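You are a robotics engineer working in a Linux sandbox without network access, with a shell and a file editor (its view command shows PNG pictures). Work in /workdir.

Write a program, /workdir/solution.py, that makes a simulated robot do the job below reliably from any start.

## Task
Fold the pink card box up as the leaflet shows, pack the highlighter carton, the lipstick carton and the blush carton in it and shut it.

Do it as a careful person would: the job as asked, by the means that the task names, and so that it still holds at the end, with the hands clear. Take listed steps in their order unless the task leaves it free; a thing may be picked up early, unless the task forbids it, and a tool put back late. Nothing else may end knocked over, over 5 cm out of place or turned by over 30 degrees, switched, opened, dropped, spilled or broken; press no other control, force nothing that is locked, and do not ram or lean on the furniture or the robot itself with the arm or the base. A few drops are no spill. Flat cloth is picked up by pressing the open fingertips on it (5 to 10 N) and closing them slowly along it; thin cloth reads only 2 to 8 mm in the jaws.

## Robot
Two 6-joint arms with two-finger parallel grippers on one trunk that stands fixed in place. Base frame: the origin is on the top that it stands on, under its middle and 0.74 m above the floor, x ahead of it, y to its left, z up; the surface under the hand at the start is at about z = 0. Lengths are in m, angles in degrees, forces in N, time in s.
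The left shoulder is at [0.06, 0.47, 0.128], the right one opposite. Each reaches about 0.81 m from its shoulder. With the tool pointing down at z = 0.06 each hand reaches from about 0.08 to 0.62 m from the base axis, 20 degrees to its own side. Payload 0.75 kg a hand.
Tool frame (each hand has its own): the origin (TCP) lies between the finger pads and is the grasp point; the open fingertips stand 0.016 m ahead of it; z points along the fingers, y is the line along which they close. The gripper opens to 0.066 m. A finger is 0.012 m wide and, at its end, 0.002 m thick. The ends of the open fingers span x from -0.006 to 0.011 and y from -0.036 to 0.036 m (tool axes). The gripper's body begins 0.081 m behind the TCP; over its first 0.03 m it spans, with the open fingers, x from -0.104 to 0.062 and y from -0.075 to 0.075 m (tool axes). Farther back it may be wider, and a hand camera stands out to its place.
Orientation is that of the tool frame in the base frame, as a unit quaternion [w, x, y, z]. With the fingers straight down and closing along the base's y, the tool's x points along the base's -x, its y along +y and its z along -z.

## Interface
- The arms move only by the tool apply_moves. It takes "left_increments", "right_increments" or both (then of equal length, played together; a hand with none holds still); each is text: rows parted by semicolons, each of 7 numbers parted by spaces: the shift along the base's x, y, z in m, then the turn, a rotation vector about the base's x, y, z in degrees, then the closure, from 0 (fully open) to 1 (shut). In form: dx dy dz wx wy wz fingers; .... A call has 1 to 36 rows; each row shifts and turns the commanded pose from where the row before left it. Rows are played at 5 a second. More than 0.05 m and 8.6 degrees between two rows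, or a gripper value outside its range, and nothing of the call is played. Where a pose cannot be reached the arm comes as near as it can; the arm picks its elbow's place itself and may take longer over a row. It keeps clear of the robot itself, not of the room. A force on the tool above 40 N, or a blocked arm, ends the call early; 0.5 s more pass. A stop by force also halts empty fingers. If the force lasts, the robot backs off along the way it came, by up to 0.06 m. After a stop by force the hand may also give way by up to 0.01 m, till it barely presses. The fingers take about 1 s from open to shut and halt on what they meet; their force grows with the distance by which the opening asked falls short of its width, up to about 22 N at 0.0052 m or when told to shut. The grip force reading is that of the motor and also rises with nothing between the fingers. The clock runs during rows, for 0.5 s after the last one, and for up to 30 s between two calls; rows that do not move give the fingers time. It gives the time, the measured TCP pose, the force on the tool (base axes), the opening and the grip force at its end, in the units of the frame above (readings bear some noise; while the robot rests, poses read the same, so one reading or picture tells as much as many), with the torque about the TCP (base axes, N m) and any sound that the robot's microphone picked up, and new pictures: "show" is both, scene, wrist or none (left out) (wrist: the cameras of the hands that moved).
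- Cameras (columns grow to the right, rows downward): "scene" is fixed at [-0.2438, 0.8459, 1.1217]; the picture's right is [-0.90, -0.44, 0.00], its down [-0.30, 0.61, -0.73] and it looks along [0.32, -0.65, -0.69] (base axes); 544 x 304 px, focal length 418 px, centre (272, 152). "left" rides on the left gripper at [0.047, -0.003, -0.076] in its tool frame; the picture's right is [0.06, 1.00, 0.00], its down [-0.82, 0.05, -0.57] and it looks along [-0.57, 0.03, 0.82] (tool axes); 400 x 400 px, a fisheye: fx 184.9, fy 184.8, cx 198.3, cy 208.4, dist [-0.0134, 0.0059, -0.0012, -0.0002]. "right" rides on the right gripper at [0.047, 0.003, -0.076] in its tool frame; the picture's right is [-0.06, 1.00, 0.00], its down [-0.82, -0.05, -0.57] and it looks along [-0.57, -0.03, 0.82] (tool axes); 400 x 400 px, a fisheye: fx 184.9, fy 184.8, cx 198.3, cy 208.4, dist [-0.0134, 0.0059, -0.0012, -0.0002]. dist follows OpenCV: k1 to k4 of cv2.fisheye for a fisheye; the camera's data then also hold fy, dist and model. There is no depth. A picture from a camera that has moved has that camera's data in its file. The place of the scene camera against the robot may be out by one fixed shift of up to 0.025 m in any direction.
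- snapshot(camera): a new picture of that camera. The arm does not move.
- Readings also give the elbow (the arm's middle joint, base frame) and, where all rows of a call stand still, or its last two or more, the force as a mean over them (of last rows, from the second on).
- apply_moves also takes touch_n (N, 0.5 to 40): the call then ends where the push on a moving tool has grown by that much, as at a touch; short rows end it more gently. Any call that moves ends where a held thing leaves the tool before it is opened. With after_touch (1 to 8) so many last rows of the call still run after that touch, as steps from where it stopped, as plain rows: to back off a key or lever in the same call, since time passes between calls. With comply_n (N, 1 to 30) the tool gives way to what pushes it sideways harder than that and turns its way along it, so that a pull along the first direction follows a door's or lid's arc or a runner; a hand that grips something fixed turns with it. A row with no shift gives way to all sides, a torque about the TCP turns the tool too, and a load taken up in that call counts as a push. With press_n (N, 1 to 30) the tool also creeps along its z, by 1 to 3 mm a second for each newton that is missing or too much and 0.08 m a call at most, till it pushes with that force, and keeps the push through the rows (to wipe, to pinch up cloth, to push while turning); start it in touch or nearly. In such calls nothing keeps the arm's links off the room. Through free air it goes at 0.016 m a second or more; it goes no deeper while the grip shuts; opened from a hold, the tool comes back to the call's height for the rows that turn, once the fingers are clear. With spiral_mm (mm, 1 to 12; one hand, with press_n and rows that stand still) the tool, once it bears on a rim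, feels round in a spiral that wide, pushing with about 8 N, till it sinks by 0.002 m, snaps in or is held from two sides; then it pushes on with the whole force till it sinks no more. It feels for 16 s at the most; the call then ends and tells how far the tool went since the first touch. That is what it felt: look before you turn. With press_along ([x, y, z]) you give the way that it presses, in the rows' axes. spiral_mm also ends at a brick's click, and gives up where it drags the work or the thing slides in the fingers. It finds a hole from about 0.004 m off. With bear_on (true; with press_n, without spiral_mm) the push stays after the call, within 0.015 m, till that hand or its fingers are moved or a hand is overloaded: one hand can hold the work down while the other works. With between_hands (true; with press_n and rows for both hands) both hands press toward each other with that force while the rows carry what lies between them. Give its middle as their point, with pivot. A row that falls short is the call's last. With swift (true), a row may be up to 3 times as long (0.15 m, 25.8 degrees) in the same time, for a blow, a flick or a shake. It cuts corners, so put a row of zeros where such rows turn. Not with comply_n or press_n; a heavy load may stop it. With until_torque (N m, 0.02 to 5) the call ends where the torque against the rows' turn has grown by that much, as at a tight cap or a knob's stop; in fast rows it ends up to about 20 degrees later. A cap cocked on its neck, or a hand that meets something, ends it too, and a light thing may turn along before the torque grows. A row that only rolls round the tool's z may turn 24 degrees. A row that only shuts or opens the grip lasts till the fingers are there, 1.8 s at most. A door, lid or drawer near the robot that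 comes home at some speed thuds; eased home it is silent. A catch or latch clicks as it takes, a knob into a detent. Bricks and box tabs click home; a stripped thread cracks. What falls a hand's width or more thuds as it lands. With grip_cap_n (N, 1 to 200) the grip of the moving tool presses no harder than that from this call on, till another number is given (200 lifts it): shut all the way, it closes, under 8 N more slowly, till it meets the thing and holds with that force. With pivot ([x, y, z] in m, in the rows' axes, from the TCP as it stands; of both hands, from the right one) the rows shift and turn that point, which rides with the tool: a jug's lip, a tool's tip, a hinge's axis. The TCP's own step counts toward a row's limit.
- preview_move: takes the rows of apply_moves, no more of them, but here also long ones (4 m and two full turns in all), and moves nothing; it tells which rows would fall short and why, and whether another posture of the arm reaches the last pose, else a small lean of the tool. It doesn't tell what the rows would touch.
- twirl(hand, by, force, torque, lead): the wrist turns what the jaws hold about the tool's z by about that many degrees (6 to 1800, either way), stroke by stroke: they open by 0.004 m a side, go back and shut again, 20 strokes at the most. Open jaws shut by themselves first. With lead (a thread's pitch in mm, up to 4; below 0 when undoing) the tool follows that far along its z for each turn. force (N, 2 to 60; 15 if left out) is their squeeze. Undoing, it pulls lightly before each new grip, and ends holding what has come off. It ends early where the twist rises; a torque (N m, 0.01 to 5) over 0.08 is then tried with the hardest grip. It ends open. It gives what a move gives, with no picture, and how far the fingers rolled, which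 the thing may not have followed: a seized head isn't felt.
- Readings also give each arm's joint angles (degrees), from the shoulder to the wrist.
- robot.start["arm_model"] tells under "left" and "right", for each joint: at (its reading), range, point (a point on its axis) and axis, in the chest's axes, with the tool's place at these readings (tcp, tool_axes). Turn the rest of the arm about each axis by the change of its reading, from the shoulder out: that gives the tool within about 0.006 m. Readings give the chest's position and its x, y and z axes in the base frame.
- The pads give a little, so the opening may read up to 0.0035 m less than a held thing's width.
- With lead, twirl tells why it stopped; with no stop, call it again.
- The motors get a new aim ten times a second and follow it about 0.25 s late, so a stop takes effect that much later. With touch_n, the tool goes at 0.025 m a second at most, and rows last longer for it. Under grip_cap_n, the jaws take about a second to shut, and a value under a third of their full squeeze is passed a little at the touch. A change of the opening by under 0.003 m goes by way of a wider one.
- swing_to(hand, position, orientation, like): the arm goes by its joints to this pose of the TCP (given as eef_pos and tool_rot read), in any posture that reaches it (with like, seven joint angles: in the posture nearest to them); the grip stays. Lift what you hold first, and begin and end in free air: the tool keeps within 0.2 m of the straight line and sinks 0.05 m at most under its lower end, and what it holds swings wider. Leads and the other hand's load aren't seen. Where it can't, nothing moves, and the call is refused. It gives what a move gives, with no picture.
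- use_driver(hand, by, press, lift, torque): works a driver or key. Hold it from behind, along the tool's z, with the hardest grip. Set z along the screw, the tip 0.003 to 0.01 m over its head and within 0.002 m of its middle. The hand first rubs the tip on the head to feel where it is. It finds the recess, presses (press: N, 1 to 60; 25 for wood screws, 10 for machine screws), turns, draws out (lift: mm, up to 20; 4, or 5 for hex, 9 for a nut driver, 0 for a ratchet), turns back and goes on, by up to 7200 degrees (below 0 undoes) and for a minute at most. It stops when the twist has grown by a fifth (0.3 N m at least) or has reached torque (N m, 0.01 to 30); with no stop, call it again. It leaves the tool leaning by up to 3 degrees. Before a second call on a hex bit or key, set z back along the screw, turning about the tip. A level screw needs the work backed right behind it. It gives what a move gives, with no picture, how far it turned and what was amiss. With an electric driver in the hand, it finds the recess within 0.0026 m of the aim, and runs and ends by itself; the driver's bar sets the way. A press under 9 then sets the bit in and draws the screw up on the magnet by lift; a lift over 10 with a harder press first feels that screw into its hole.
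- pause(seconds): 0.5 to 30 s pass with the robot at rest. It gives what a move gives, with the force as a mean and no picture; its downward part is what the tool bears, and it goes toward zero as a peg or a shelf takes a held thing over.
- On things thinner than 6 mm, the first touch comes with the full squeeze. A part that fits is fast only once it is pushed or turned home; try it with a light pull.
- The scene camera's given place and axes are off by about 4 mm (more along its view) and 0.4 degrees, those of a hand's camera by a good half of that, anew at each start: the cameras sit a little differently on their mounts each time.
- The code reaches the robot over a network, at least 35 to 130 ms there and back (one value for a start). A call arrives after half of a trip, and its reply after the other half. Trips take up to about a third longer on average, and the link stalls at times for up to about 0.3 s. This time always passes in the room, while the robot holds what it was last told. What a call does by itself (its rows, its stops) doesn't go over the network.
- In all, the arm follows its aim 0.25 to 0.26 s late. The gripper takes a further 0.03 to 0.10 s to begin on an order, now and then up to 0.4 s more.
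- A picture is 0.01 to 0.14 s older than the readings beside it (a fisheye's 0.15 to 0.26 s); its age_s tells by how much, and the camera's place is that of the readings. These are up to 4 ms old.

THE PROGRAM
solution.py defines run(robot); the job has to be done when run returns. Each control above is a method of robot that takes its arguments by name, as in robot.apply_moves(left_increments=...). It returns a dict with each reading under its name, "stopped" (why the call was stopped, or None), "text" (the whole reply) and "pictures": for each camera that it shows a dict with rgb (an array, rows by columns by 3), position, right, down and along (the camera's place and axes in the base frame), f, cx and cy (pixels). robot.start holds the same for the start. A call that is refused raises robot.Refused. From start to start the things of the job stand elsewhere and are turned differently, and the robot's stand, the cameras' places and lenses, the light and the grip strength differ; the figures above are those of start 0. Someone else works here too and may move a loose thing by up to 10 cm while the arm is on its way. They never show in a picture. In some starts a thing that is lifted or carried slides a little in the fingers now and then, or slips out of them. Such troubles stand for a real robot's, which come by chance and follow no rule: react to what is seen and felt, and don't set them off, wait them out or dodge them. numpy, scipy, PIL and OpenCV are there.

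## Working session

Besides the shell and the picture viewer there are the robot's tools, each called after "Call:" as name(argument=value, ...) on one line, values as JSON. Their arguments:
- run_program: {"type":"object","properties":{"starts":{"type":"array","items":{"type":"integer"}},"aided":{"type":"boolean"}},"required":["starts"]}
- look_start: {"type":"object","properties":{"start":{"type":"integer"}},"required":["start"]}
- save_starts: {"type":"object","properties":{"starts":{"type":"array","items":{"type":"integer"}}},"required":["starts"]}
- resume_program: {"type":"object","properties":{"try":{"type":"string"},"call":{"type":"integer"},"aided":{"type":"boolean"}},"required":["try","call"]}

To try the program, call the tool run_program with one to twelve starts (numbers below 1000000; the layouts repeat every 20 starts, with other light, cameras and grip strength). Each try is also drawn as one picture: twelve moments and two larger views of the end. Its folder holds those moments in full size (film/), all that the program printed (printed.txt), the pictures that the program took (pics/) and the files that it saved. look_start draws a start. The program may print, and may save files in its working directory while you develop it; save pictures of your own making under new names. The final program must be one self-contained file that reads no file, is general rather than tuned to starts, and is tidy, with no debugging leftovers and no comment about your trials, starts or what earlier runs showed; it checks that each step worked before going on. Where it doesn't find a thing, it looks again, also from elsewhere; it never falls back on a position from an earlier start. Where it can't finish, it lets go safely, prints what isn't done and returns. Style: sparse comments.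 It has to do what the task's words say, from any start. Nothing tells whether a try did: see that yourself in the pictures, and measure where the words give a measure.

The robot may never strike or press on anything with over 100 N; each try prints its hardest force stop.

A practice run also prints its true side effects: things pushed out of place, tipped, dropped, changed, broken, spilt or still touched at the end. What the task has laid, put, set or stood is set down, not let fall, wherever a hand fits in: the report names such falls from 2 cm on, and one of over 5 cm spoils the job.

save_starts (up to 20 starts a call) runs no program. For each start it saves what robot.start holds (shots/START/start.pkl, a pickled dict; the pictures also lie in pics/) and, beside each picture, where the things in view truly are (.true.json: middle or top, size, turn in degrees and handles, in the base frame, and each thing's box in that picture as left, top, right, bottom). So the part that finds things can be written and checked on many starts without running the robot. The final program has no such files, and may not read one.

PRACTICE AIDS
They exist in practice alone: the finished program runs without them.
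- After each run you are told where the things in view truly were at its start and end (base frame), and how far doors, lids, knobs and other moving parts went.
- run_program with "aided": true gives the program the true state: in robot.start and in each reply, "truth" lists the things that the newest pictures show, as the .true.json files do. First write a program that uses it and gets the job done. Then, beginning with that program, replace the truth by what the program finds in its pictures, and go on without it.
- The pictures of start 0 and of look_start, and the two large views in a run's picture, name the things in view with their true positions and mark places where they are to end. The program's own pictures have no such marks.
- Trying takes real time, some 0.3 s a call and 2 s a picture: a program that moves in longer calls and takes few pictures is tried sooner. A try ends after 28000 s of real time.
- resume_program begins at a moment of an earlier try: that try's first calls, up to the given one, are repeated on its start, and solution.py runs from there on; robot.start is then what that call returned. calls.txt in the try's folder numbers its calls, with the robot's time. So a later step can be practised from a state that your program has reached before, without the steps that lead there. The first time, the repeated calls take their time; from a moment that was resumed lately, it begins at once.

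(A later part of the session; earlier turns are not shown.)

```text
truly, at the start (base frame, m): pink card box middle [0.169, 0.031, 0.001], turned -102.0 degrees; highlighter carton middle [0.059, -0.241, 0.017], turned -84.0 degrees; pink card box inside top [0.171, 0.031, 0.003], turned -102.0 degrees; lipstick carton middle [0.147, -0.242, 0.019], turned -95.0 degrees; blush carton middle [0.235, -0.242, 0.017], turned -98.0 degrees; white wash cloth middle [0.305, -0.442, 0.019], its own corners [[0.377, -0.395, 0.003], [0.37, -0.505, 0.003], [0.236, -0.401, 0.003], [0.378, -0.367, 0.013]], 36% lying open; narrow work board middle [0.147, -0.242, 0.004], turned -90.0 degrees; white tray middle [0.125, -0.662, 0.018], turned -90.0 degrees; pink card box right lid wing middle [0.326, -0.111, 0.001], turned to 0.0 degrees (shut 90.0, open 0.0); lilac tray middle [0.44, -0.705, 0.018], turned -90.0 degrees; pink card box right back ear middle [0.235, -0.103, 0.001], turned to 0.0 degrees (shut 90.0, open 0.0); pink card box left back ear middle [0.282, 0.127, 0.001], turned to 0.0 degrees (shut 90.0, open 0.0)
truly, at the end (base frame, m): pink card box inside top [0.243, 0.025, 0.003], turned -9.0 degrees; narrow work board middle [0.147, -0.242, 0.004], turned -90.0 degrees; white wash cloth middle [0.305, -0.442, 0.019], its own corners [[0.377, -0.395, 0.003], [0.37, -0.505, 0.003], [0.236, -0.401, 0.003], [0.378, -0.367, 0.013]], 36% lying open; pink card box back wall middle [0.253, 0.09, 0.028], turned to 87.8 degrees (shut 90.0, open 0.0); pink card box wall top middle [0.233, -0.038, 0.054], turned to 83.8 degrees (shut 90.0, open 0.0); pink card box lid middle [0.244, 0.03, 0.051], turned to 94.6 degrees (shut 90.0, open 0.0); pink card box front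 wall middle [0.232, -0.041, 0.028], turned to 89.5 degrees (shut 90.0, open 0.0); pink card box inner wall middle [0.233, -0.035, 0.029], turned to 95.4 degrees (shut 90.0, open 0.0); pink card box left lid wing middle [0.157, 0.042, 0.031], turned to 89.0 degrees (shut 90.0, open 0.0); pink card box left side middle [0.152, 0.038, 0.028], turned to 89.7 degrees (shut 90.0, open 0.0); pink card box right side middle [0.333, 0.009, 0.028], turned to 89.6 degrees (shut 90.0, open 0.0); box leaflet middle [0.581, -0.022, 0.133], turned -84.0 degrees
truly, parts that move: pink card box right lid wing turns from 90 (shut) to 0 (open) degrees: 0 at the start, 0 to 172 on the way, 91.4 at the end; pink card box right back ear turns from 90 (shut) to 0 (open) degrees: 0 at the start, -80.4 to 162.5 on the way, 89.5 at the end; pink card box left back ear turns from 90 (shut) to 0 (open) degrees: 0 at the start, -80.4 to 161.6 on the way, 89.5 at the end; pink card box right side turns from 90 (shut) to 0 (open) degrees: -0 at the start, -0 to 163.3 on the way, 89.6 at the end; pink card box lid turns from 90 (shut) to 0 (open) degrees: -0 at the start, -0.3 to 94.6 on the way, 94.6 at the end; pink card box back wall turns from 90 (shut) to 0 (open) degrees: -0 at the start, -1.3 to 87.8 on the way, 87.8 at the end; pink card box right front ear turns from 90 (shut) to 0 (open) degrees: -0 at the start, -79.3 to 163 on the way, 89.6 at the end; pink card box lid flap turns from 90 (shut) to 0 (open) degrees: 0 at the start, 0 to 106.2 on the way, 85.2 at the end
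While packing the highlighter carton: stopped in row 5 (right hand): the held thing left the tool; the commanded pose is now the measured one
The box is folded, packed and shut.

start 304: the program ran to its end; ended at 969 s after 368 calls; force stops 0; side effects: none; picture: runs/049_start304/film.png
truly, at the start (base frame, m): pink card box middle [0.164, -0.012, 0.001], turned -99.0 degrees; highlighter carton middle [0.029, -0.322, 0.017], turned -84.0 degrees; pink card box inside top [0.166, -0.013, 0.003], turned -99.0 degrees; lipstick carton middle [0.117, -0.322, 0.019], turned -95.0 degrees; blush carton middle [0.205, -0.322, 0.017], turned -98.0 degrees; pink card box back wall middle [0.255, -0.027, 0.001], turned to -0.0 degrees (shut 90.0, open 0.0); pink card box lid middle [0.342, -0.041, 0.001], turned to -0.0 degrees (shut 90.0, open 0.0); pink card box left back ear middle [0.273, 0.089, 0.001], turned to 0.0 degrees (shut 90.0, open 0.0); pink card box left lid wing middle [0.362, 0.064, 0.001], turned to 0.0 degrees (shut 90.0, open 0.0); pink card box right lid wing middle [0.328, -0.147, 0.001], turned to 0.0 degrees (shut 90.0, open 0.0); pink card box right back ear middle [0.236, -0.143, 0.001], turned to 0.0 degrees (shut 90.0, open 0.0); pink card box lid flap middle [0.424, -0.054, 0.001], turned to 0.0 degrees (shut 90.0, open 0.0); pink card box left side middle [0.183, 0.104, 0.001], turned to -0.0 degrees (shut 90.0, open 0.0); white wash cloth middle [0.305, -0.492, 0.019], its own corners [[0.377, -0.445, 0.003], [0.37, -0.555, 0.003], [0.236, -0.451, 0.003], [0.378, -0.417, 0.013]], 36% lying open; pink card box right side middle [0.146, -0.128, 0.001], turned to -0.0 degrees (shut 90.0, open 0.0); pink card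 box front wall middle [0.074, 0.002, 0.001], turned to -0.0 degrees (shut 90.0, open 0.0)
truly, at the end (base frame, m): pink card box inside top [0.247, 0.024, 0.003], turned -10.0 degrees; narrow work board middle [0.117, -0.322, 0.004], turned -90.0 degrees; pink card box back wall middle [0.258, 0.088, 0.028], turned to 87.7 degrees (shut 90.0, open 0.0); pink card box wall top middle [0.236, -0.04, 0.054], turned to 83.7 degrees (shut 90.0, open 0.0); white wash cloth middle [0.305, -0.492, 0.019], its own corners [[0.377, -0.445, 0.003], [0.37, -0.555, 0.003], [0.236, -0.451, 0.003], [0.378, -0.417, 0.013]], 36% lying open; pink card box lid middle [0.248, 0.028, 0.053], turned to 92.6 degrees (shut 90.0, open 0.0); pink card box front wall middle [0.236, -0.043, 0.028], turned to 89.5 degrees (shut 90.0, open 0.0); pink card box inner wall middle [0.237, -0.037, 0.029], turned to 95.5 degrees (shut 90.0, open 0.0); pink card box lid flap middle [0.237, -0.033, 0.031], turned to 87.2 degrees (shut 90.0, open 0.0); pink card box left lid wing middle [0.161, 0.04, 0.034], turned to 90.1 degrees (shut 90.0, open 0.0); pink card box left side middle [0.157, 0.037, 0.028], turned to 89.7 degrees (shut 90.0, open 0.0); pink card box right side middle [0.337, 0.007, 0.028], turned to 89.7 degrees (shut 90.0, open 0.0); box leaflet middle [0.597, -0.09, 0.133], turned -87.0 degrees
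truly, parts that move: pink card box back wall turns from 90 (shut) to 0 (open) degrees: -0 at the start, -1.3 to 87.7 on the way, 87.7 at the end; pink card box lid turns from 90 (shut) to 0 (open) degrees: -0 at the start, -1.8 to 92.6 on the way, 92.6 at the end; pink card box left back ear turns from 90 (shut) to 0 (open) degrees: 0 at the start, -80.4 to 160.8 on the way, 89.5 at the end; pink card box left lid wing turns from 90 (shut) to 0 (open) degrees: 0 at the start, 0 to 172 on the way, 90.1 at the end; pink card box right lid wing turns from 90 (shut) to 0 (open) degrees: 0 at the start, 0 to 171.8 on the way, 90 at the end; pink card box right back ear turns from 90 (shut) to 0 (open) degrees: 0 at the start, -80.3 to 161.3 on the way, 89.5 at the end; pink card box lid flap turns from 90 (shut) to 0 (open) degrees: 0 at the start, 0 to 105.3 on the way, 87.2 at the end; pink card box left side turns from 90 (shut) to 0 (open) degrees: -0 at the start, -0 to 163.7 on the way, 89.7 at the end
The box is folded, packed and shut.

start 305: the program ran to its end; ended at 936 s after 372 calls; force stops 0; side effects: none; picture: runs/049_start305/film.png
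truly, at the start (base frame, m): pink card box middle [0.19, -0.044, 0.001], turned -112.0 degrees; highlighter carton middle [0.047, -0.306, 0.017], turned -84.0 degrees; pink card box inside top [0.191, -0.045, 0.003], turned -112.0 degrees; lipstick carton middle [0.135, -0.306, 0.019], turned -95.0 degrees; blush carton middle [0.223, -0.307, 0.017], turned -98.0 degrees; white wash cloth middle [0.305, -0.492, 0.019], its own corners [[0.378, -0.444, 0.003], [0.371, -0.555, 0.003], [0.236, -0.451, 0.003], [0.378, -0.417, 0.013]], 36% lying open; narrow work board middle [0.135, -0.306, 0.004], turned -90.0 degrees; pink card box right lid wing middle [0.318, -0.213, 0.001], turned to 0.0 degrees (shut 90.0, open 0.0); pink card box right back ear middle [0.229, -0.188, 0.001], turned to 0.0 degrees (shut 90.0, open 0.0); pink card box right side middle [0.145, -0.153, 0.001], turned to -0.0 degrees (shut 90.0, open 0.0); pink card box lid middle [0.356, -0.113, 0.001], turned to -0.0 degrees (shut 90.0, open 0.0); pink card box lid flap middle [0.432, -0.144, 0.001], turned to 0.0 degrees (shut 90.0, open 0.0); pink card box back wall middle [0.275, -0.079, 0.001], turned to -0.0 degrees (shut 90.0, open 0.0)
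truly, at the end (base frame, m): pink card box inside top [0.237, 0.023, 0.003], turned -10.0 degrees; narrow work board middle [0.135, -0.306, 0.004], turned -90.0 degrees; pink card box back wall middle [0.248, 0.087, 0.028], turned to 87.7 degrees (shut 90.0, open 0.0); pink card box wall top middle [0.226, -0.041, 0.054], turned to 83.8 degrees (shut 90.0, open 0.0); white wash cloth middle [0.305, -0.492, 0.019], its own corners [[0.378, -0.444, 0.003], [0.371, -0.555, 0.003], [0.236, -0.451, 0.003], [0.378, -0.417, 0.013]], 36% lying open; pink card box lid middle [0.238, 0.028, 0.054], turned to 92.6 degrees (shut 90.0, open 0.0); pink card box front wall middle [0.226, -0.043, 0.028], turned to 89.5 degrees (shut 90.0, open 0.0); pink card box inner wall middle [0.227, -0.037, 0.029], turned to 95.3 degrees (shut 90.0, open 0.0); pink card box lid flap middle [0.228, -0.033, 0.031], turned to 87.2 degrees (shut 90.0, open 0.0); pink card box left lid wing middle [0.151, 0.04, 0.034], turned to 89.5 degrees (shut 90.0, open 0.0); pink card box left side middle [0.147, 0.037, 0.028], turned to 89.8 degrees (shut 90.0, open 0.0); pink card box right side middle [0.327, 0.006, 0.028], turned to 89.4 degrees (shut 90.0, open 0.0); box leaflet middle [0.613, -0.126, 0.133], turned -91.0 degrees
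truly, parts that move: pink card box right lid wing turns from 90 (shut) to 0 (open) degrees: 0 at the start, 0 to 172 on the way, 90 at the end; pink card box right back ear turns from 90 (shut) to 0 (open) degrees: 0 at the start, -80.3 to 160.9 on the way, 89.5 at the end; pink card box right side turns from 90 (shut) to 0 (open) degrees: -0 at the start, -0 to 163.5 on the way, 89.4 at the end; pink card box lid turns from 90 (shut) to 0 (open) degrees: -0 at the start, -4.8 to 92.6 on the way, 92.6 at the end; pink card box lid flap turns from 90 (shut) to 0 (open) degrees: 0 at the start, 0 to 100.9 on the way, 87.2 at the end; pink card box back wall turns from 90 (shut) to 0 (open) degrees: -0 at the start, -1.3 to 87.7 on the way, 87.7 at the end; pink card box right front ear turns from 90 (shut) to 0 (open) degrees: -0 at the start, -79.8 to 163.3 on the way, 89.6 at the end; pink card box left lid wing turns from 90 (shut) to 0 (open) degrees: 0 at the start, 0 to 172 on the way, 89.5 at the end
The box is folded, packed and shut.

start 306: the program ran to its end; ended at 951 s after 368 calls; force stops 0; side effects: none; picture: runs/049_start306/film.png
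truly, at the start (base frame, m): pink card box middle [0.191, -0.034, 0.001], turned -85.0 degrees; highlighter carton middle [0.19, -0.258, 0.017], turned -78.0 degrees; pink card box inside top [0.192, -0.034, 0.003], turned -85.0 degrees; lipstick carton middle [0.278, -0.248, 0.019], turned -89.0 degrees; blush carton middle [0.365, -0.239, 0.017], turned -92.0 degrees; white wash cloth middle [0.305, -0.442, 0.019], its own corners [[0.378, -0.394, 0.003], [0.371, -0.505, 0.003], [0.236, -0.401, 0.003], [0.378, -0.367, 0.013]], 36% lying open; narrow work board middle [0.278, -0.248, 0.004], turned -84.0 degrees; pink card box right back ear middle [0.292, -0.143, 0.001], turned to 0.0 degrees (shut 90.0, open 0.0); pink card box right side middle [0.201, -0.151, 0.001], turned to -0.0 degrees (shut 90.0, open 0.0); pink card box right lid wing middle [0.382, -0.125, 0.001], turned to 0.0 degrees (shut 90.0, open 0.0); pink card box right front ear middle [0.109, -0.158, 0.001], turned to -0.0 degrees (shut 90.0, open 0.0); pink card box left lid wing middle [0.364, 0.088, 0.001], turned to 0.0 degrees (shut 90.0, open 0.0); pink card box back wall middle [0.283, -0.026, 0.001], turned to -0.0 degrees (shut 90.0, open 0.0); pink card box lid middle [0.37, -0.019, 0.001], turned to -0.0 degrees (shut 90.0, open 0.0); pink card box left back ear middle [0.272, 0.091, 0.001], turned to 0.0 degrees (shut 90.0, open 0.0)
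truly, at the end (base frame, m): pink card box inside top [0.242, 0.027, 0.003], turned -9.0 degrees; narrow work board middle [0.278, -0.248, 0.004], turned -84.0 degrees; white wash cloth middle [0.305, -0.442, 0.019], its own corners [[0.378, -0.394, 0.003], [0.371, -0.505, 0.003], [0.236, -0.401, 0.003], [0.378, -0.367, 0.013]], 36% lying open; pink card box back wall middle [0.252, 0.092, 0.028], turned to 87.7 degrees (shut 90.0, open 0.0); pink card box wall top middle [0.232, -0.036, 0.054], turned to 84.1 degrees (shut 90.0, open 0.0); pink card box lid middle [0.242, 0.032, 0.053], turned to 92.8 degrees (shut 90.0, open 0.0); pink card box front wall middle [0.231, -0.039, 0.028], turned to 89.5 degrees (shut 90.0, open 0.0); pink card box inner wall middle [0.232, -0.033, 0.029], turned to 95.1 degrees (shut 90.0, open 0.0); pink card box lid flap middle [0.233, -0.029, 0.031], turned to 87.0 degrees (shut 90.0, open 0.0); pink card box left lid wing middle [0.155, 0.043, 0.034], turned to 88.5 degrees (shut 90.0, open 0.0); pink card box left side middle [0.151, 0.04, 0.028], turned to 89.9 degrees (shut 90.0, open 0.0); pink card box right side middle [0.332, 0.012, 0.028], turned to 89.6 degrees (shut 90.0, open 0.0); box leaflet middle [0.584, 0.01, 0.133], turned -86.0 degrees
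truly, parts that move: pink card box right back ear turns from 90 (shut) to 0 (open) degrees: 0 at the start, -80.4 to 163.1 on the way, 89.5 at the end; pink card box right side turns from 90 (shut) to 0 (open) degrees: -0 at the start, -0 to 163.4 on the way, 89.6 at the end; pink card box right lid wing turns from 90 (shut) to 0 (open) degrees: 0 at the start, 0 to 171.4 on the way, 89.5 at the end; pink card box right front ear turns from 90 (shut) to 0 (open) degrees: -0 at the start, -79.5 to 162.5 on the way, 89.6 at the end; pink card box left lid wing turns from 90 (shut) to 0 (open) degrees: 0 at the start, 0 to 170 on the way, 88.5 at the end; pink card box back wall turns from 90 (shut) to 0 (open) degrees: -0 at the start, -1.2 to 87.7 on the way, 87.7 at the end; pink card box lid turns from 90 (shut) to 0 (open) degrees: -0 at the start, -6.1 to 92.8 on the way, 92.8 at the end; pink card box left back ear turns from 90 (shut) to 0 (open) degrees: 0 at the start, -80.4 to 162.1 on the way, 89.5 at the end
The box is folded, packed and shut.

start 307: the program ran to its end; ended at 940 s after 366 calls; force stops 0; side effects: none; picture: runs/049_start307/film.png
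truly, at the start (base frame, m): pink card box middle [0.16, -0.064, 0.001], turned -104.0 degrees; highlighter carton middle [0.029, -0.314, 0.017], turned -88.0 degrees; pink card box inside top [0.162, -0.064, 0.003], turned -104.0 degrees; lipstick carton middle [0.117, -0.32, 0.019], turned -99.0 degrees; blush carton middle [0.205, -0.326, 0.017], turned -102.0 degrees; white wash cloth middle [0.305, -0.492, 0.019], its own corners [[0.378, -0.444, 0.003], [0.371, -0.555, 0.003], [0.236, -0.451, 0.003], [0.378, -0.417, 0.013]], 36% lying open; narrow work board middle [0.117, -0.32, 0.004], turned -94.0 degrees; lilac tray middle [0.44, -0.755, 0.018], turned -90.0 degrees; white tray middle [0.125, -0.712, 0.018], turned -90.0 degrees; pink card box right lid wing middle [0.311, -0.212, 0.001], turned to 0.0 degrees (shut 90.0, open 0.0)
truly, at the end (base frame, m): pink card box inside top [0.241, 0.025, 0.003], turned -10.0 degrees; narrow work board middle [0.117, -0.32, 0.004], turned -94.0 degrees; pink card box back wall middle [0.252, 0.09, 0.028], turned to 87.6 degrees (shut 90.0, open 0.0); white wash cloth middle [0.305, -0.492, 0.019], its own corners [[0.378, -0.444, 0.003], [0.371, -0.555, 0.003], [0.236, -0.451, 0.003], [0.378, -0.417, 0.013]], 36% lying open; pink card box wall top middle [0.23, -0.038, 0.054], turned to 83.8 degrees (shut 90.0, open 0.0); pink card box lid middle [0.242, 0.03, 0.055], turned to 90.9 degrees (shut 90.0, open 0.0); pink card box front wall middle [0.23, -0.041, 0.028], turned to 89.5 degrees (shut 90.0, open 0.0); pink card box lid flap middle [0.231, -0.031, 0.035], turned to 88.7 degrees (shut 90.0, open 0.0); pink card box inner wall middle [0.231, -0.035, 0.029], turned to 95.4 degrees (shut 90.0, open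 0.0); pink card box left lid wing middle [0.155, 0.042, 0.036], turned to 89.1 degrees (shut 90.0, open 0.0); pink card box left side middle [0.151, 0.039, 0.028], turned to 90.1 degrees (shut 90.0, open 0.0); pink card box right side middle [0.331, 0.009, 0.028], turned to 89.7 degrees (shut 90.0, open 0.0); box leaflet middle [0.582, -0.026, 0.133], turned -91.0 degrees
truly, parts that move: pink card box right lid wing turns from 90 (shut) to 0 (open) degrees: 0 at the start, 0 to 172 on the way, 89.7 at the end; pink card box left side turns from 90 (shut) to 0 (open) degrees: -0 at the start, -0 to 163.5 on the way, 90.1 at the end; pink card box left back ear turns from 90 (shut) to 0 (open) degrees: 0 at the start, -80.4 to 162.5 on the way, 89.5 at the end; pink card box left front ear turns from 90 (shut) to 0 (open) degrees: -0 at the start, -79.9 to 162.3 on the way, 89.6 at the end; pink card box left lid wing turns from 90 (shut) to 0 (open) degrees: 0 at the start, 0 to 172 on the way, 89.1 at the end; pink card box back wall turns from 90 (shut) to 0 (open) degrees: -0 at the start, -1.3 to 87.6 on the way, 87.6 at the end; pink card box front wall turns from 90 (shut) to 0 (open) degrees: -0 at the start, -0.1 to 90.5 on the way, 89.5 at the end; pink card box right back ear turns from 90 (shut) to 0 (open) degrees: 0 at the start, -80.4 to 163.3 on the way, 89.5 at the end
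The box is folded, packed and shut.

start 308: the program ran to its end; ended at 944 s after 365 calls; force stops 0; side effects: none; picture: runs/049_start308/film.png
truly, at the start (base frame, m): pink card box middle [0.155, -0.092, 0.001], turned -103.0 degrees; highlighter carton middle [0.054, -0.334, 0.017], turned -80.0 degrees; pink card box inside top [0.156, -0.092, 0.003], turned -103.0 degrees; lipstick carton middle [0.142, -0.329, 0.019], turned -91.0 degrees; blush carton middle [0.229, -0.323, 0.017], turned -94.0 degrees; white wash cloth middle [0.305, -0.492, 0.019], its own corners [[0.378, -0.444, 0.003], [0.371, -0.555, 0.003], [0.236, -0.451, 0.003], [0.378, -0.417, 0.013]], 36% lying open; pink card box right lid wing middle [0.309, -0.237, 0.001], turned to 0.0 degrees (shut 90.0, open 0.0); pink card box right back ear middle [0.217, -0.227, 0.001], turned to 0.0 degrees (shut 90.0, open 0.0); narrow work board middle [0.142, -0.329, 0.004], turned -86.0 degrees; pink card box lid flap middle [0.411, -0.151, 0.001], turned to 0.0 degrees (shut 90.0, open 0.0); pink card box lid middle [0.33, -0.132, 0.001], turned to -0.0 degrees (shut 90.0, open 0.0); pink card box right side middle [0.128, -0.207, 0.001], turned to -0.0 degrees (shut 90.0, open 0.0); pink card box back wall middle [0.244, -0.112, 0.001], turned to -0.0 degrees (shut 90.0, open 0.0)
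truly, at the end (base frame, m): pink card box inside top [0.237, 0.025, 0.003], turned -11.0 degrees; narrow work board middle [0.142, -0.329, 0.004], turned -86.0 degrees; pink card box back wall middle [0.25, 0.088, 0.028], turned to 87.7 degrees (shut 90.0, open 0.0); white wash cloth middle [0.305, -0.492, 0.019], its own corners [[0.378, -0.444, 0.003], [0.371, -0.555, 0.003], [0.236, -0.451, 0.003], [0.378, -0.417, 0.013]], 36% lying open; pink card box wall top middle [0.224, -0.039, 0.054], turned to 83.9 degrees (shut 90.0, open 0.0); pink card box lid middle [0.238, 0.029, 0.053], turned to 93.3 degrees (shut 90.0, open 0.0); pink card box front wall middle [0.224, -0.041, 0.028], turned to 89.5 degrees (shut 90.0, open 0.0); pink card box inner wall middle [0.225, -0.035, 0.029], turned to 95.3 degrees (shut 90.0, open 0.0); pink card box lid flap middle [0.226, -0.032, 0.03], turned to 86.5 degrees (shut 90.0, open 0.0); pink card box left lid wing middle [0.152, 0.044, 0.033], turned to 89.7 degrees (shut 90.0, open 0.0); pink card box left side middle [0.147, 0.041, 0.028], turned to 90.0 degrees (shut 90.0, open 0.0); pink card box right side middle [0.326, 0.005, 0.028], turned to 89.4 degrees (shut 90.0, open 0.0); box leaflet middle [0.581, 0.036, 0.133], turned -88.0 degrees
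truly, parts that move: pink card box right lid wing turns from 90 (shut) to 0 (open) degrees: 0 at the start, 0 to 172 on the way, 89.7 at the end; pink card box right back ear turns from 90 (shut) to 0 (open) degrees: 0 at the start, -80.4 to 162 on the way, 89.5 at the end; pink card box lid flap turns from 90 (shut) to 0 (open) degrees: 0 at the start, 0 to 103.8 on the way, 86.5 at the end; pink card box lid turns from 90 (shut) to 0 (open) degrees: -0 at the start, -5 to 93.3 on the way, 93.3 at the end; pink card box right side turns from 90 (shut) to 0 (open) degrees: -0 at the start, -0 to 163.4 on the way, 89.4 at the end; pink card box back wall turns from 90 (shut) to 0 (open) degrees: -0 at the start, -1.3 to 87.7 on the way, 87.7 at the end; pink card box right front ear turns from 90 (shut) to 0 (open) degrees: -0 at the start, -79.6 to 162.2 on the way, 89.6 at the end; pink card box left lid wing turns from 90 (shut) to 0 (open) degrees: 0 at the start, 0 to 172 on the way, 89.7 at the end
The box is folded, packed and shut.

start 309: the program ran to its end; ended at 1038 s after 423 calls; force stops 0; side effects: none; picture: runs/049_start309/film.png
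truly, at the start (base frame, m): pink card box middle [0.143, 0.039, 0.001], turned -102.0 degrees; highlighter carton middle [0.057, -0.247, 0.017], turned -88.0 degrees; pink card box inside top [0.145, 0.039, 0.003], turned -102.0 degrees; lipstick carton middle [0.145, -0.253, 0.019], turned -99.0 degrees; blush carton middle [0.233, -0.259, 0.017], turned -102.0 degrees; white wash cloth middle [0.305, -0.442, 0.019], its own corners [[0.378, -0.394, 0.003], [0.371, -0.505, 0.003], [0.236, -0.401, 0.003], [0.378, -0.367, 0.013]], 36% lying open; lilac tray middle [0.44, -0.705, 0.018], turned -90.0 degrees; narrow work board middle [0.145, -0.253, 0.004], turned -94.0 degrees; pink card box left back ear middle [0.257, 0.134, 0.001], turned to 0.0 degrees (shut 90.0, open 0.0); pink card box left lid wing middle [0.344, 0.105, 0.001], turned to 0.0 degrees (shut 90.0, open 0.0); white tray middle [0.125, -0.662, 0.018], turned -90.0 degrees; pink card box left side middle [0.168, 0.154, 0.001], turned to -0.0 degrees (shut 90.0, open 0.0)
truly, at the end (base frame, m): pink card box inside top [0.238, 0.024, 0.003], turned -9.0 degrees; narrow work board middle [0.145, -0.253, 0.004], turned -94.0 degrees; white wash cloth middle [0.305, -0.442, 0.019], its own corners [[0.378, -0.394, 0.003], [0.371, -0.505, 0.003], [0.236, -0.401, 0.003], [0.378, -0.367, 0.013]], 36% lying open; pink card box back wall middle [0.248, 0.089, 0.028], turned to 87.5 degrees (shut 90.0, open 0.0); pink card box wall top middle [0.229, -0.039, 0.054], turned to 83.3 degrees (shut 90.0, open 0.0); pink card box lid middle [0.239, 0.029, 0.056], turned to 90.2 degrees (shut 90.0, open 0.0); pink card box front wall middle [0.228, -0.042, 0.028], turned to 89.5 degrees (shut 90.0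, open 0.0); pink card box lid flap middle [0.23, -0.032, 0.037], turned to 89.3 degrees (shut 90.0, open 0.0); pink card box inner wall middle [0.229, -0.036, 0.029], turned to 95.9 degrees (shut 90.0, open 0.0); pink card box left lid wing middle [0.152, 0.039, 0.037], turned to 89.4 degrees (shut 90.0, open 0.0); pink card box left side middle [0.148, 0.037, 0.028], turned to 90.0 degrees (shut 90.0, open 0.0); pink card box right side middle [0.329, 0.009, 0.028], turned to 89.6 degrees (shut 90.0, open 0.0); box leaflet middle [0.581, -0.01, 0.133], turned -84.0 degrees
truly, parts that move: pink card box left back ear turns from 90 (shut) to 0 (open) degrees: 0 at the start, -80.4 to 161.9 on the way, 89.5 at the end; pink card box left lid wing turns from 90 (shut) to 0 (open) degrees: 0 at the start, 0 to 172 on the way, 89.4 at the end; pink card box left side turns from 90 (shut) to 0 (open) degrees: -0 at the start, -0 to 163.5 on the way, 90 at the end; pink card box right lid wing turns from 90 (shut) to 0 (open) degrees: 0 at the start, 0 to 171.3 on the way, 89.7 at the end; pink card box right back ear turns from 90 (shut) to 0 (open) degrees: 0 at the start, -80.4 to 162.2 on the way, 89.5 at the end; pink card box right side turns from 90 (shut) to 0 (open) degrees: -0 at the start, -0 to 163.4 on the way, 89.6 at the end; pink card box lid turns from 90 (shut) to 0 (open) degrees: -0 at the start, -5 to 90.2 on the way, 90.2 at the end; pink card box lid flap turns from 90 (shut) to 0 (open) degrees: 0 at the start, 0 to 107.1 on the way, 89.3 at the end
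The box is folded, packed and shut.

start 310: the program ran to its end; ended at 962 s after 390 calls; force stops 0; side effects: none; picture: runs/049_start310/film.png
truly, at the start (base frame, m): pink card box middle [0.186, -0.053, 0.001], turned -65.0 degrees; highlighter carton middle [0.291, -0.328, 0.017], turned 97.0 degrees; pink card box inside top [0.187, -0.052, 0.003], turned -65.0 degrees; lipstick carton middle [0.203, -0.33, 0.019], turned 86.0 degrees; blush carton middle [0.115, -0.332, 0.017], turned 83.0 degrees; narrow work board middle [0.203, -0.33, 0.004], turned 91.0 degrees; white wash cloth middle [0.305, -0.492, 0.019], its own corners [[0.378, -0.444, 0.003], [0.371, -0.555, 0.003], [0.236, -0.451, 0.003], [0.378, -0.417, 0.013]], 36% lying open; pink card box right side middle [0.236, -0.159, 0.001], turned to -0.0 degrees (shut 90.0, open 0.0); pink card box right front ear middle [0.153, -0.198, 0.001], turned to -0.0 degrees (shut 90.0, open 0.0); pink card box right back ear middle [0.319, -0.12, 0.001], turned to 0.0 degrees (shut 90.0, open 0.0); pink card box right lid wing middle [0.397, -0.071, 0.001], turned to 0.0 degrees (shut 90.0, open 0.0); pink card box front wall middle [0.103, -0.092, 0.001], turned to -0.0 degrees (shut 90.0, open 0.0); pink card box back wall middle [0.269, -0.013, 0.001], turned to -0.0 degrees (shut 90.0, open 0.0); pink card box wall top middle [0.077, -0.104, 0.001], turned to -0.0 degrees (shut 90.0, open 0.0); pink card box inner wall middle [0.051, -0.117, 0.001], turned to -0.0 degrees (shut 90.0, open 0.0); box leaflet middle [0.589, -0.044, 0.133], turned -96.0 degrees
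truly, at the end (base frame, m): pink card box inside top [0.236, 0.021, 0.003], turned -10.0 degrees; narrow work board middle [0.203, -0.33, 0.004], turned 91.0 degrees; pink card box back wall middle [0.248, 0.085, 0.028], turned to 87.6 degrees (shut 90.0, open 0.0); white wash cloth middle [0.305, -0.492, 0.019], its own corners [[0.378, -0.444, 0.003], [0.371, -0.555, 0.003], [0.236, -0.451, 0.003], [0.378, -0.417, 0.013]], 36% lying open; pink card box wall top middle [0.225, -0.043, 0.054], turned to 83.5 degrees (shut 90.0, open 0.0); pink card box lid middle [0.237, 0.026, 0.054], turned to 92.1 degrees (shut 90.0, open 0.0); pink card box front wall middle [0.224, -0.046, 0.028], turned to 89.5 degrees (shut 90.0, open 0.0); pink card box inner wall middle [0.225, -0.039, 0.029], turned to 95.7 degrees (shut 90.0, open 0.0); pink card box lid flap middle [0.226, -0.036, 0.032], turned to 87.7 degrees (shut 90.0, open 0.0); pink card box left lid wing middle [0.15, 0.038, 0.034], turned to 89.6 degrees (shut 90.0, open 0.0); pink card box left side middle [0.146, 0.036, 0.028], turned to 90.1 degrees (shut 90.0, open 0.0); pink card box right side middle [0.326, 0.003, 0.028], turned to 89.2 degrees (shut 90.0, open 0.0); box leaflet middle [0.589, -0.044, 0.133], turned -96.0 degrees
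truly, parts that move: pink card box right side turns from 90 (shut) to 0 (open) degrees: -0 at the start, -0 to 163.1 on the way, 89.2 at the end; pink card box right front ear turns from 90 (shut) to 0 (open) degrees: -0 at the start, -78.6 to 164.1 on the way, 89.6 at the end; pink card box right back ear turns from 90 (shut) to 0 (open) degrees: 0 at the start, -80.4 to 162 on the way, 89.5 at the end; pink card box right lid wing turns from 90 (shut) to 0 (open) degrees: 0 at the start, 0 to 172 on the way, 89.7 at the end; pink card box front wall turns from 90 (shut) to 0 (open) degrees: -0 at the start, -0.1 to 90.5 on the way, 89.5 at the end; pink card box back wall turns from 90 (shut) to 0 (open) degrees: -0 at the start, -1.2 to 87.9 on the way, 87.6 at the end; pink card box wall top turns from 90 (shut) to 0 (open) degrees: -0 at the start, -0 to 99 on the way, 83.5 at the end; pink card box inner wall turns from 90 (shut) to 0 (open) degrees: -0 at the start, -0 to 109 on the way, 95.7 at the end
The box is folded, packed and shut.

start 311: the program ran to its end; ended at 951 s after 381 calls; force stops 0; side effects: none; picture: runs/049_start311/film.png
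truly, at the start (base frame, m): pink card box middle [0.183, -0.077, 0.001], turned -111.0 degrees; highlighter carton middle [0.045, -0.329, 0.017], turned -85.0 degrees; pink card box inside top [0.185, -0.078, 0.003], turned -111.0 degrees; lipstick carton middle [0.133, -0.331, 0.019], turned -96.0 degrees; blush carton middle [0.221, -0.333, 0.017], turned -99.0 degrees; pink card box left back ear middle [0.311, 0.0, 0.001], turned to 0.0 degrees (shut 90.0, open 0.0); pink card box left side middle [0.225, 0.033, 0.001], turned to -0.0 degrees (shut 90.0, open 0.0); pink card box back wall middle [0.269, -0.11, 0.001], turned to -0.0 degrees (shut 90.0, open 0.0); pink card box left lid wing middle [0.392, -0.043, 0.001], turned to 0.0 degrees (shut 90.0, open 0.0); pink card box lid middle [0.351, -0.142, 0.001], turned to -0.0 degrees (shut 90.0, open 0.0); pink card box left front ear middle [0.139, 0.065, 0.001], turned to -0.0 degrees (shut 90.0, open 0.0); pink card box front wall middle [0.097, -0.044, 0.001], turned to -0.0 degrees (shut 90.0, open 0.0); pink card box wall top middle [0.07, -0.034, 0.001], turned to -0.0 degrees (shut 90.0, open 0.0); white wash cloth middle [0.305, -0.492, 0.019], its own corners [[0.378, -0.444, 0.003], [0.371, -0.555, 0.003], [0.236, -0.451, 0.003], [0.378, -0.417, 0.013]], 36% lying open; pink card box lid flap middle [0.429, -0.171, 0.001], turned to 0.0 degrees (shut 90.0, open 0.0); pink card box right back ear middle [0.227, -0.22, 0.001], turned to 0.0 degrees (shut 90.0, open 0.0)
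truly, at the end (base frame, m): pink card box inside top [0.24, 0.028, 0.003], turned -8.0 degrees; narrow work board middle [0.133, -0.331, 0.004], turned -91.0 degrees; pink card box back wall middle [0.249, 0.093, 0.028], turned to 87.6 degrees (shut 90.0, open 0.0); pink card box wall top middle [0.231, -0.035, 0.054], turned to 83.5 degrees (shut 90.0, open 0.0); white wash cloth middle [0.305, -0.492, 0.019], its own corners [[0.378, -0.444, 0.003], [0.371, -0.555, 0.003], [0.236, -0.451, 0.003], [0.378, -0.417, 0.013]], 36% lying open; pink card box lid middle [0.241, 0.033, 0.055], turned to 91.7 degrees (shut 90.0, open 0.0); pink card box front wall middle [0.23, -0.038, 0.028], turned to 89.5 degrees (shut 90.0, open 0.0); pink card box lid flap middle [0.232, -0.028, 0.033], turned to 88.0 degrees (shut 90.0, open 0.0); pink card box inner wall middle [0.231, -0.032, 0.029], turned to 95.7 degrees (shut 90.0, open 0.0); pink card box left lid wing middle [0.154, 0.043, 0.035], turned to 89.3 degrees (shut 90.0, open 0.0); pink card box left side middle [0.149, 0.04, 0.028], turned to 90.0 degrees (shut 90.0, open 0.0); pink card box right side middle [0.33, 0.014, 0.028], turned to 89.6 degrees (shut 90.0, open 0.0); box leaflet middle [0.587, -0.108, 0.133], turned -87.0 degrees
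truly, parts that move: pink card box left back ear turns from 90 (shut) to 0 (open) degrees: 0 at the start, -80.4 to 161.2 on the way, 89.5 at the end; pink card box left side turns from 90 (shut) to 0 (open) degrees: -0 at the start, -0 to 163.5 on the way, 90 at the end; pink card box back wall turns from 90 (shut) to 0 (open) degrees: -0 at the start, -1.2 to 87.6 on the way, 87.6 at the end; pink card box left lid wing turns from 90 (shut) to 0 (open) degrees: 0 at the start, 0 to 172 on the way, 89.3 at the end; pink card box lid turns from 90 (shut) to 0 (open) degrees: -0 at the start, -2.1 to 91.7 on the way, 91.7 at the end; pink card box left front ear turns from 90 (shut) to 0 (open) degrees: -0 at the start, -80 to 162.7 on the way, 89.6 at the end; pink card box front wall turns from 90 (shut) to 0 (open) degrees: -0 at the start, -0.1 to 90.5 on the way, 89.5 at the end; pink card box wall top turns from 90 (shut) to 0 (open) degrees: -0 at the start, -0 to 98.3 on the way, 83.5 at the end
The box is folded, packed and shut.
```

```bash
cd /workdir; ls runs/049_start309 runs/049_start309/film; ls runs/049_start309/pics | grep png | tr '\n' ' '; echo; head -5 runs/049_start309/calls.txt | cut -c1-200; for s in 302 300 309; do echo $s; ls runs/049_start$s/pics | grep png | sed 's/.png//; s/_left/l/; s/_right/r/' | tr '\n' ' '; echo; done
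```

```text
runs/049_start309:
calls.txt
film
film.png
pics
printed.txt
solution.py

runs/049_start309/film:
00_0s.png
01_42s.png
02_74s.png
03_118s.png
04_173s.png
05_253s.png
06_318s.png
07_446s.png
08_620s.png
09_809s.png
10_900s.png
11_1038s.png
000_left.png 000_right.png 000_scene.png 003_left.png 005_left.png 007_left.png 009_left.png 010_left.png 012_left.png 013_left.png 015_left.png 016_left.png 018_left.png 023_right.png 024_right.png 025_right.png 027_right.png 028_right.png 030_right.png 031_right.png 033_right.png 036_left.png 036_right.png 045_right.png 048_left.png 048_right.png 056_right.png 059_left.png 086_right.png 088_right.png 113_left.png 115_left.png 126_left.png 128_right.png 145_left.png 147_left.png 153_right.png 155_left.png 171_right.png 173_left.png 209_right.png 211_left.png 217_left.png 219_right.png 239_left.png 242_right.png 261_left.png 263_left.png 273_left.png 275_right.png 298_left.png 300_right.png 324_left.png 327_left.png 350_right.png 352_left.png 361_left.png 363_right.png 376_left.png 379_right.png 380_right.png 382_right.png 390_right.png 400_right.png 402_right.png 403_right.png 406_right.png 413_right.png 423_right.png 425_right.png 426_right.png 428_right.png 436_right.png 447_right.png 449_right.png 475_left.png 
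1 1.4 s swing_to
2 2.9 s swing_to
3 7.3 s apply_moves
4 12.5 s apply_moves
5 20.1 s apply_moves
302
000l 000r 000_scene 003l 005l 007l 008l 010l 011l 013l 014l 016l 021r 022r 023r 025r 026r 028r 029r 031r 034l 034r 043r 046l 072r 075r 097l 100l 111l 113r 130l 132l 138r 141l 156r 159l 200r 202l 208l 210r 229l 232l 241l 244r 266l 268l 293r 296l 305l 307r 321l 323r 324r 326r 334r 343r 346r 347r 349r 356r 364r 367r 368r 370r 378r 387r 390r 416l 
300
000l 000r 000_scene 003l 005l 007l 008l 010l 011l 013l 014l 016l 021r 022r 023r 025r 026r 028r 029r 031r 034l 034r 043r 046l 046r 056r 059l 085r 087r 112l 115l 125l 128r 145l 148l 153r 156l 172r 174l 207r 209l 215l 217r 237l 239l 249l 251r 276l 278l 300r 302l 328r 331l 340l 342r 355l 357r 359r 361r 369r 379r 381r 382r 385r 393r 403r 405r 406r 408r 417r 428r 430r 456l 
309
000l 000r 000_scene 003l 005l 007l 009l 010l 012l 013l 015l 016l 018l 023r 024r 025r 027r 028r 030r 031r 033r 036l 036r 045r 048l 048r 056r 059l 086r 088r 113l 115l 126l 128r 145l 147l 153r 155l 171r 173l 209r 211l 217l 219r 239l 242r 261l 263l 273l 275r 298l 300r 324l 327l 350r 352l 361l 363r 376l 379r 380r 382r 390r 400r 402r 403r 406r 413r 423r 425r 426r 428r 436r 447r 449r 475l 
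```

View /workdir/runs/049_start309/film.png

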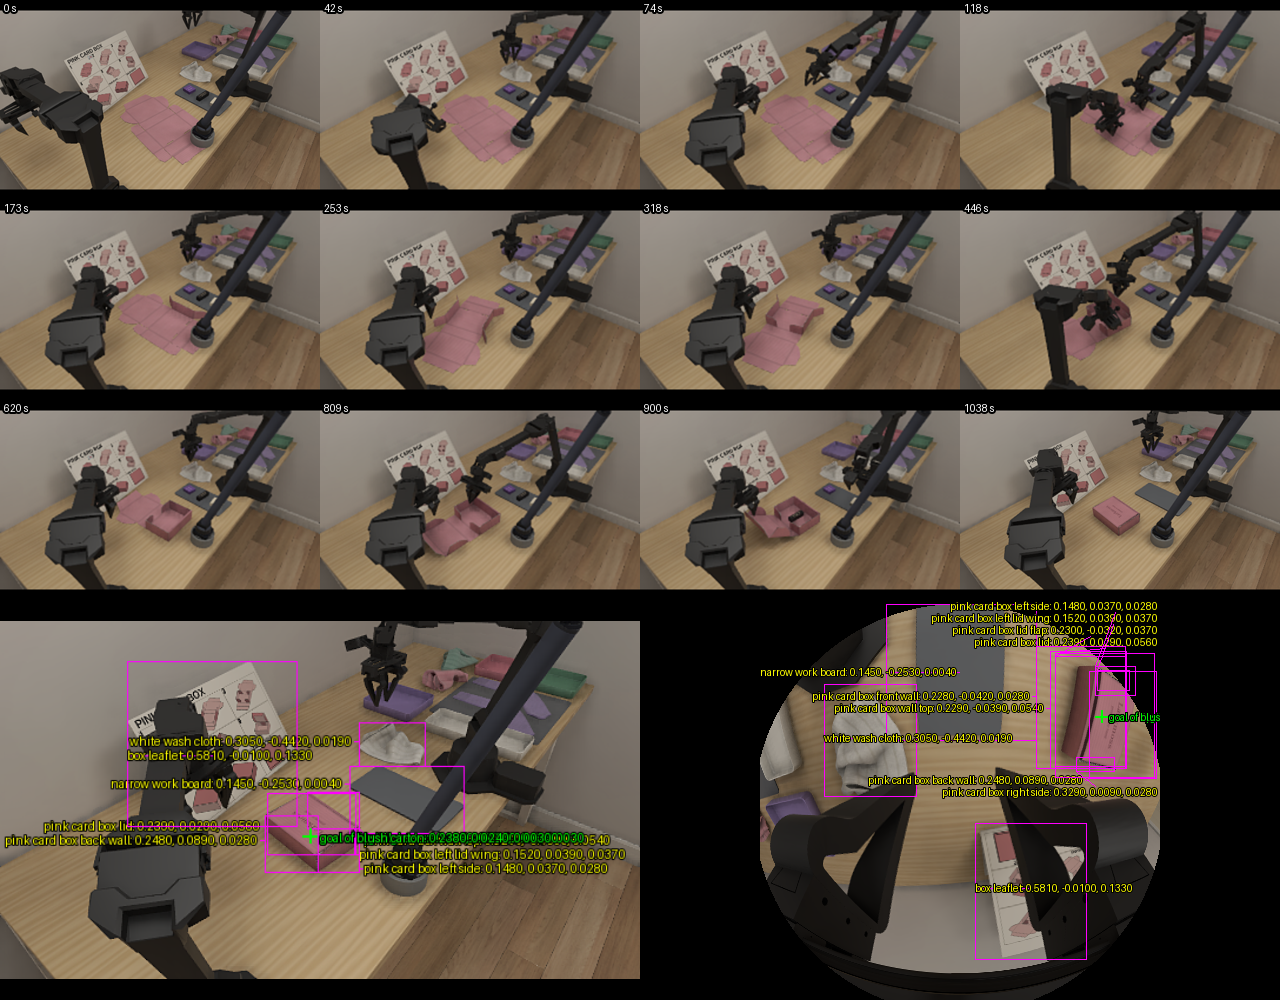

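```bash
cd /workdir && ls runs | tail -15 && ls runs/049_start300 runs/049_start300/pics | head -80 && cat lib.py | head -60 && cmp solution.py keep/final_049.py && echo same
```

```text
046_start220
047_start221
048_start221
049_start300
049_start301
049_start302
049_start303
049_start304
049_start305
049_start306
049_start307
049_start308
049_start309
049_start310
049_start311
runs/049_start300:
calls.txt
film
film.png
pics
printed.txt
solution.py

runs/049_start300/pics:
000_left.json
000_left.png
000_right.json
000_right.png
000_scene.json
000_scene.png
003_left.json
003_left.png
005_left.json
005_left.png
007_left.json
007_left.png
008_left.json
008_left.png
010_left.json
010_left.png
011_left.json
011_left.png
013_left.json
013_left.png
014_left.json
014_left.png
016_left.json
016_left.png
021_right.json
021_right.png
022_right.json
022_right.png
023_right.json
023_right.png
025_right.json
025_right.png
026_right.json
026_right.png
028_right.json
028_right.png
029_right.json
029_right.png
031_right.json
031_right.png
034_left.json
034_left.png
034_right.json
034_right.png
043_right.json
043_right.png
046_left.json
046_left.png
046_right.json
046_right.png
056_right.json
056_right.png
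059_left.json
059_left.png
085_right.json
085_right.png
087_right.json
087_right.png
112_left.json
112_left.png
115_left.json
115_left.png
125_left.json
125_left.png
128_right.json
128_right.png
145_left.json
145_left.png
148_left.json
148_left.png
153_right.json
samecat: lib.py: No such file or directory
```

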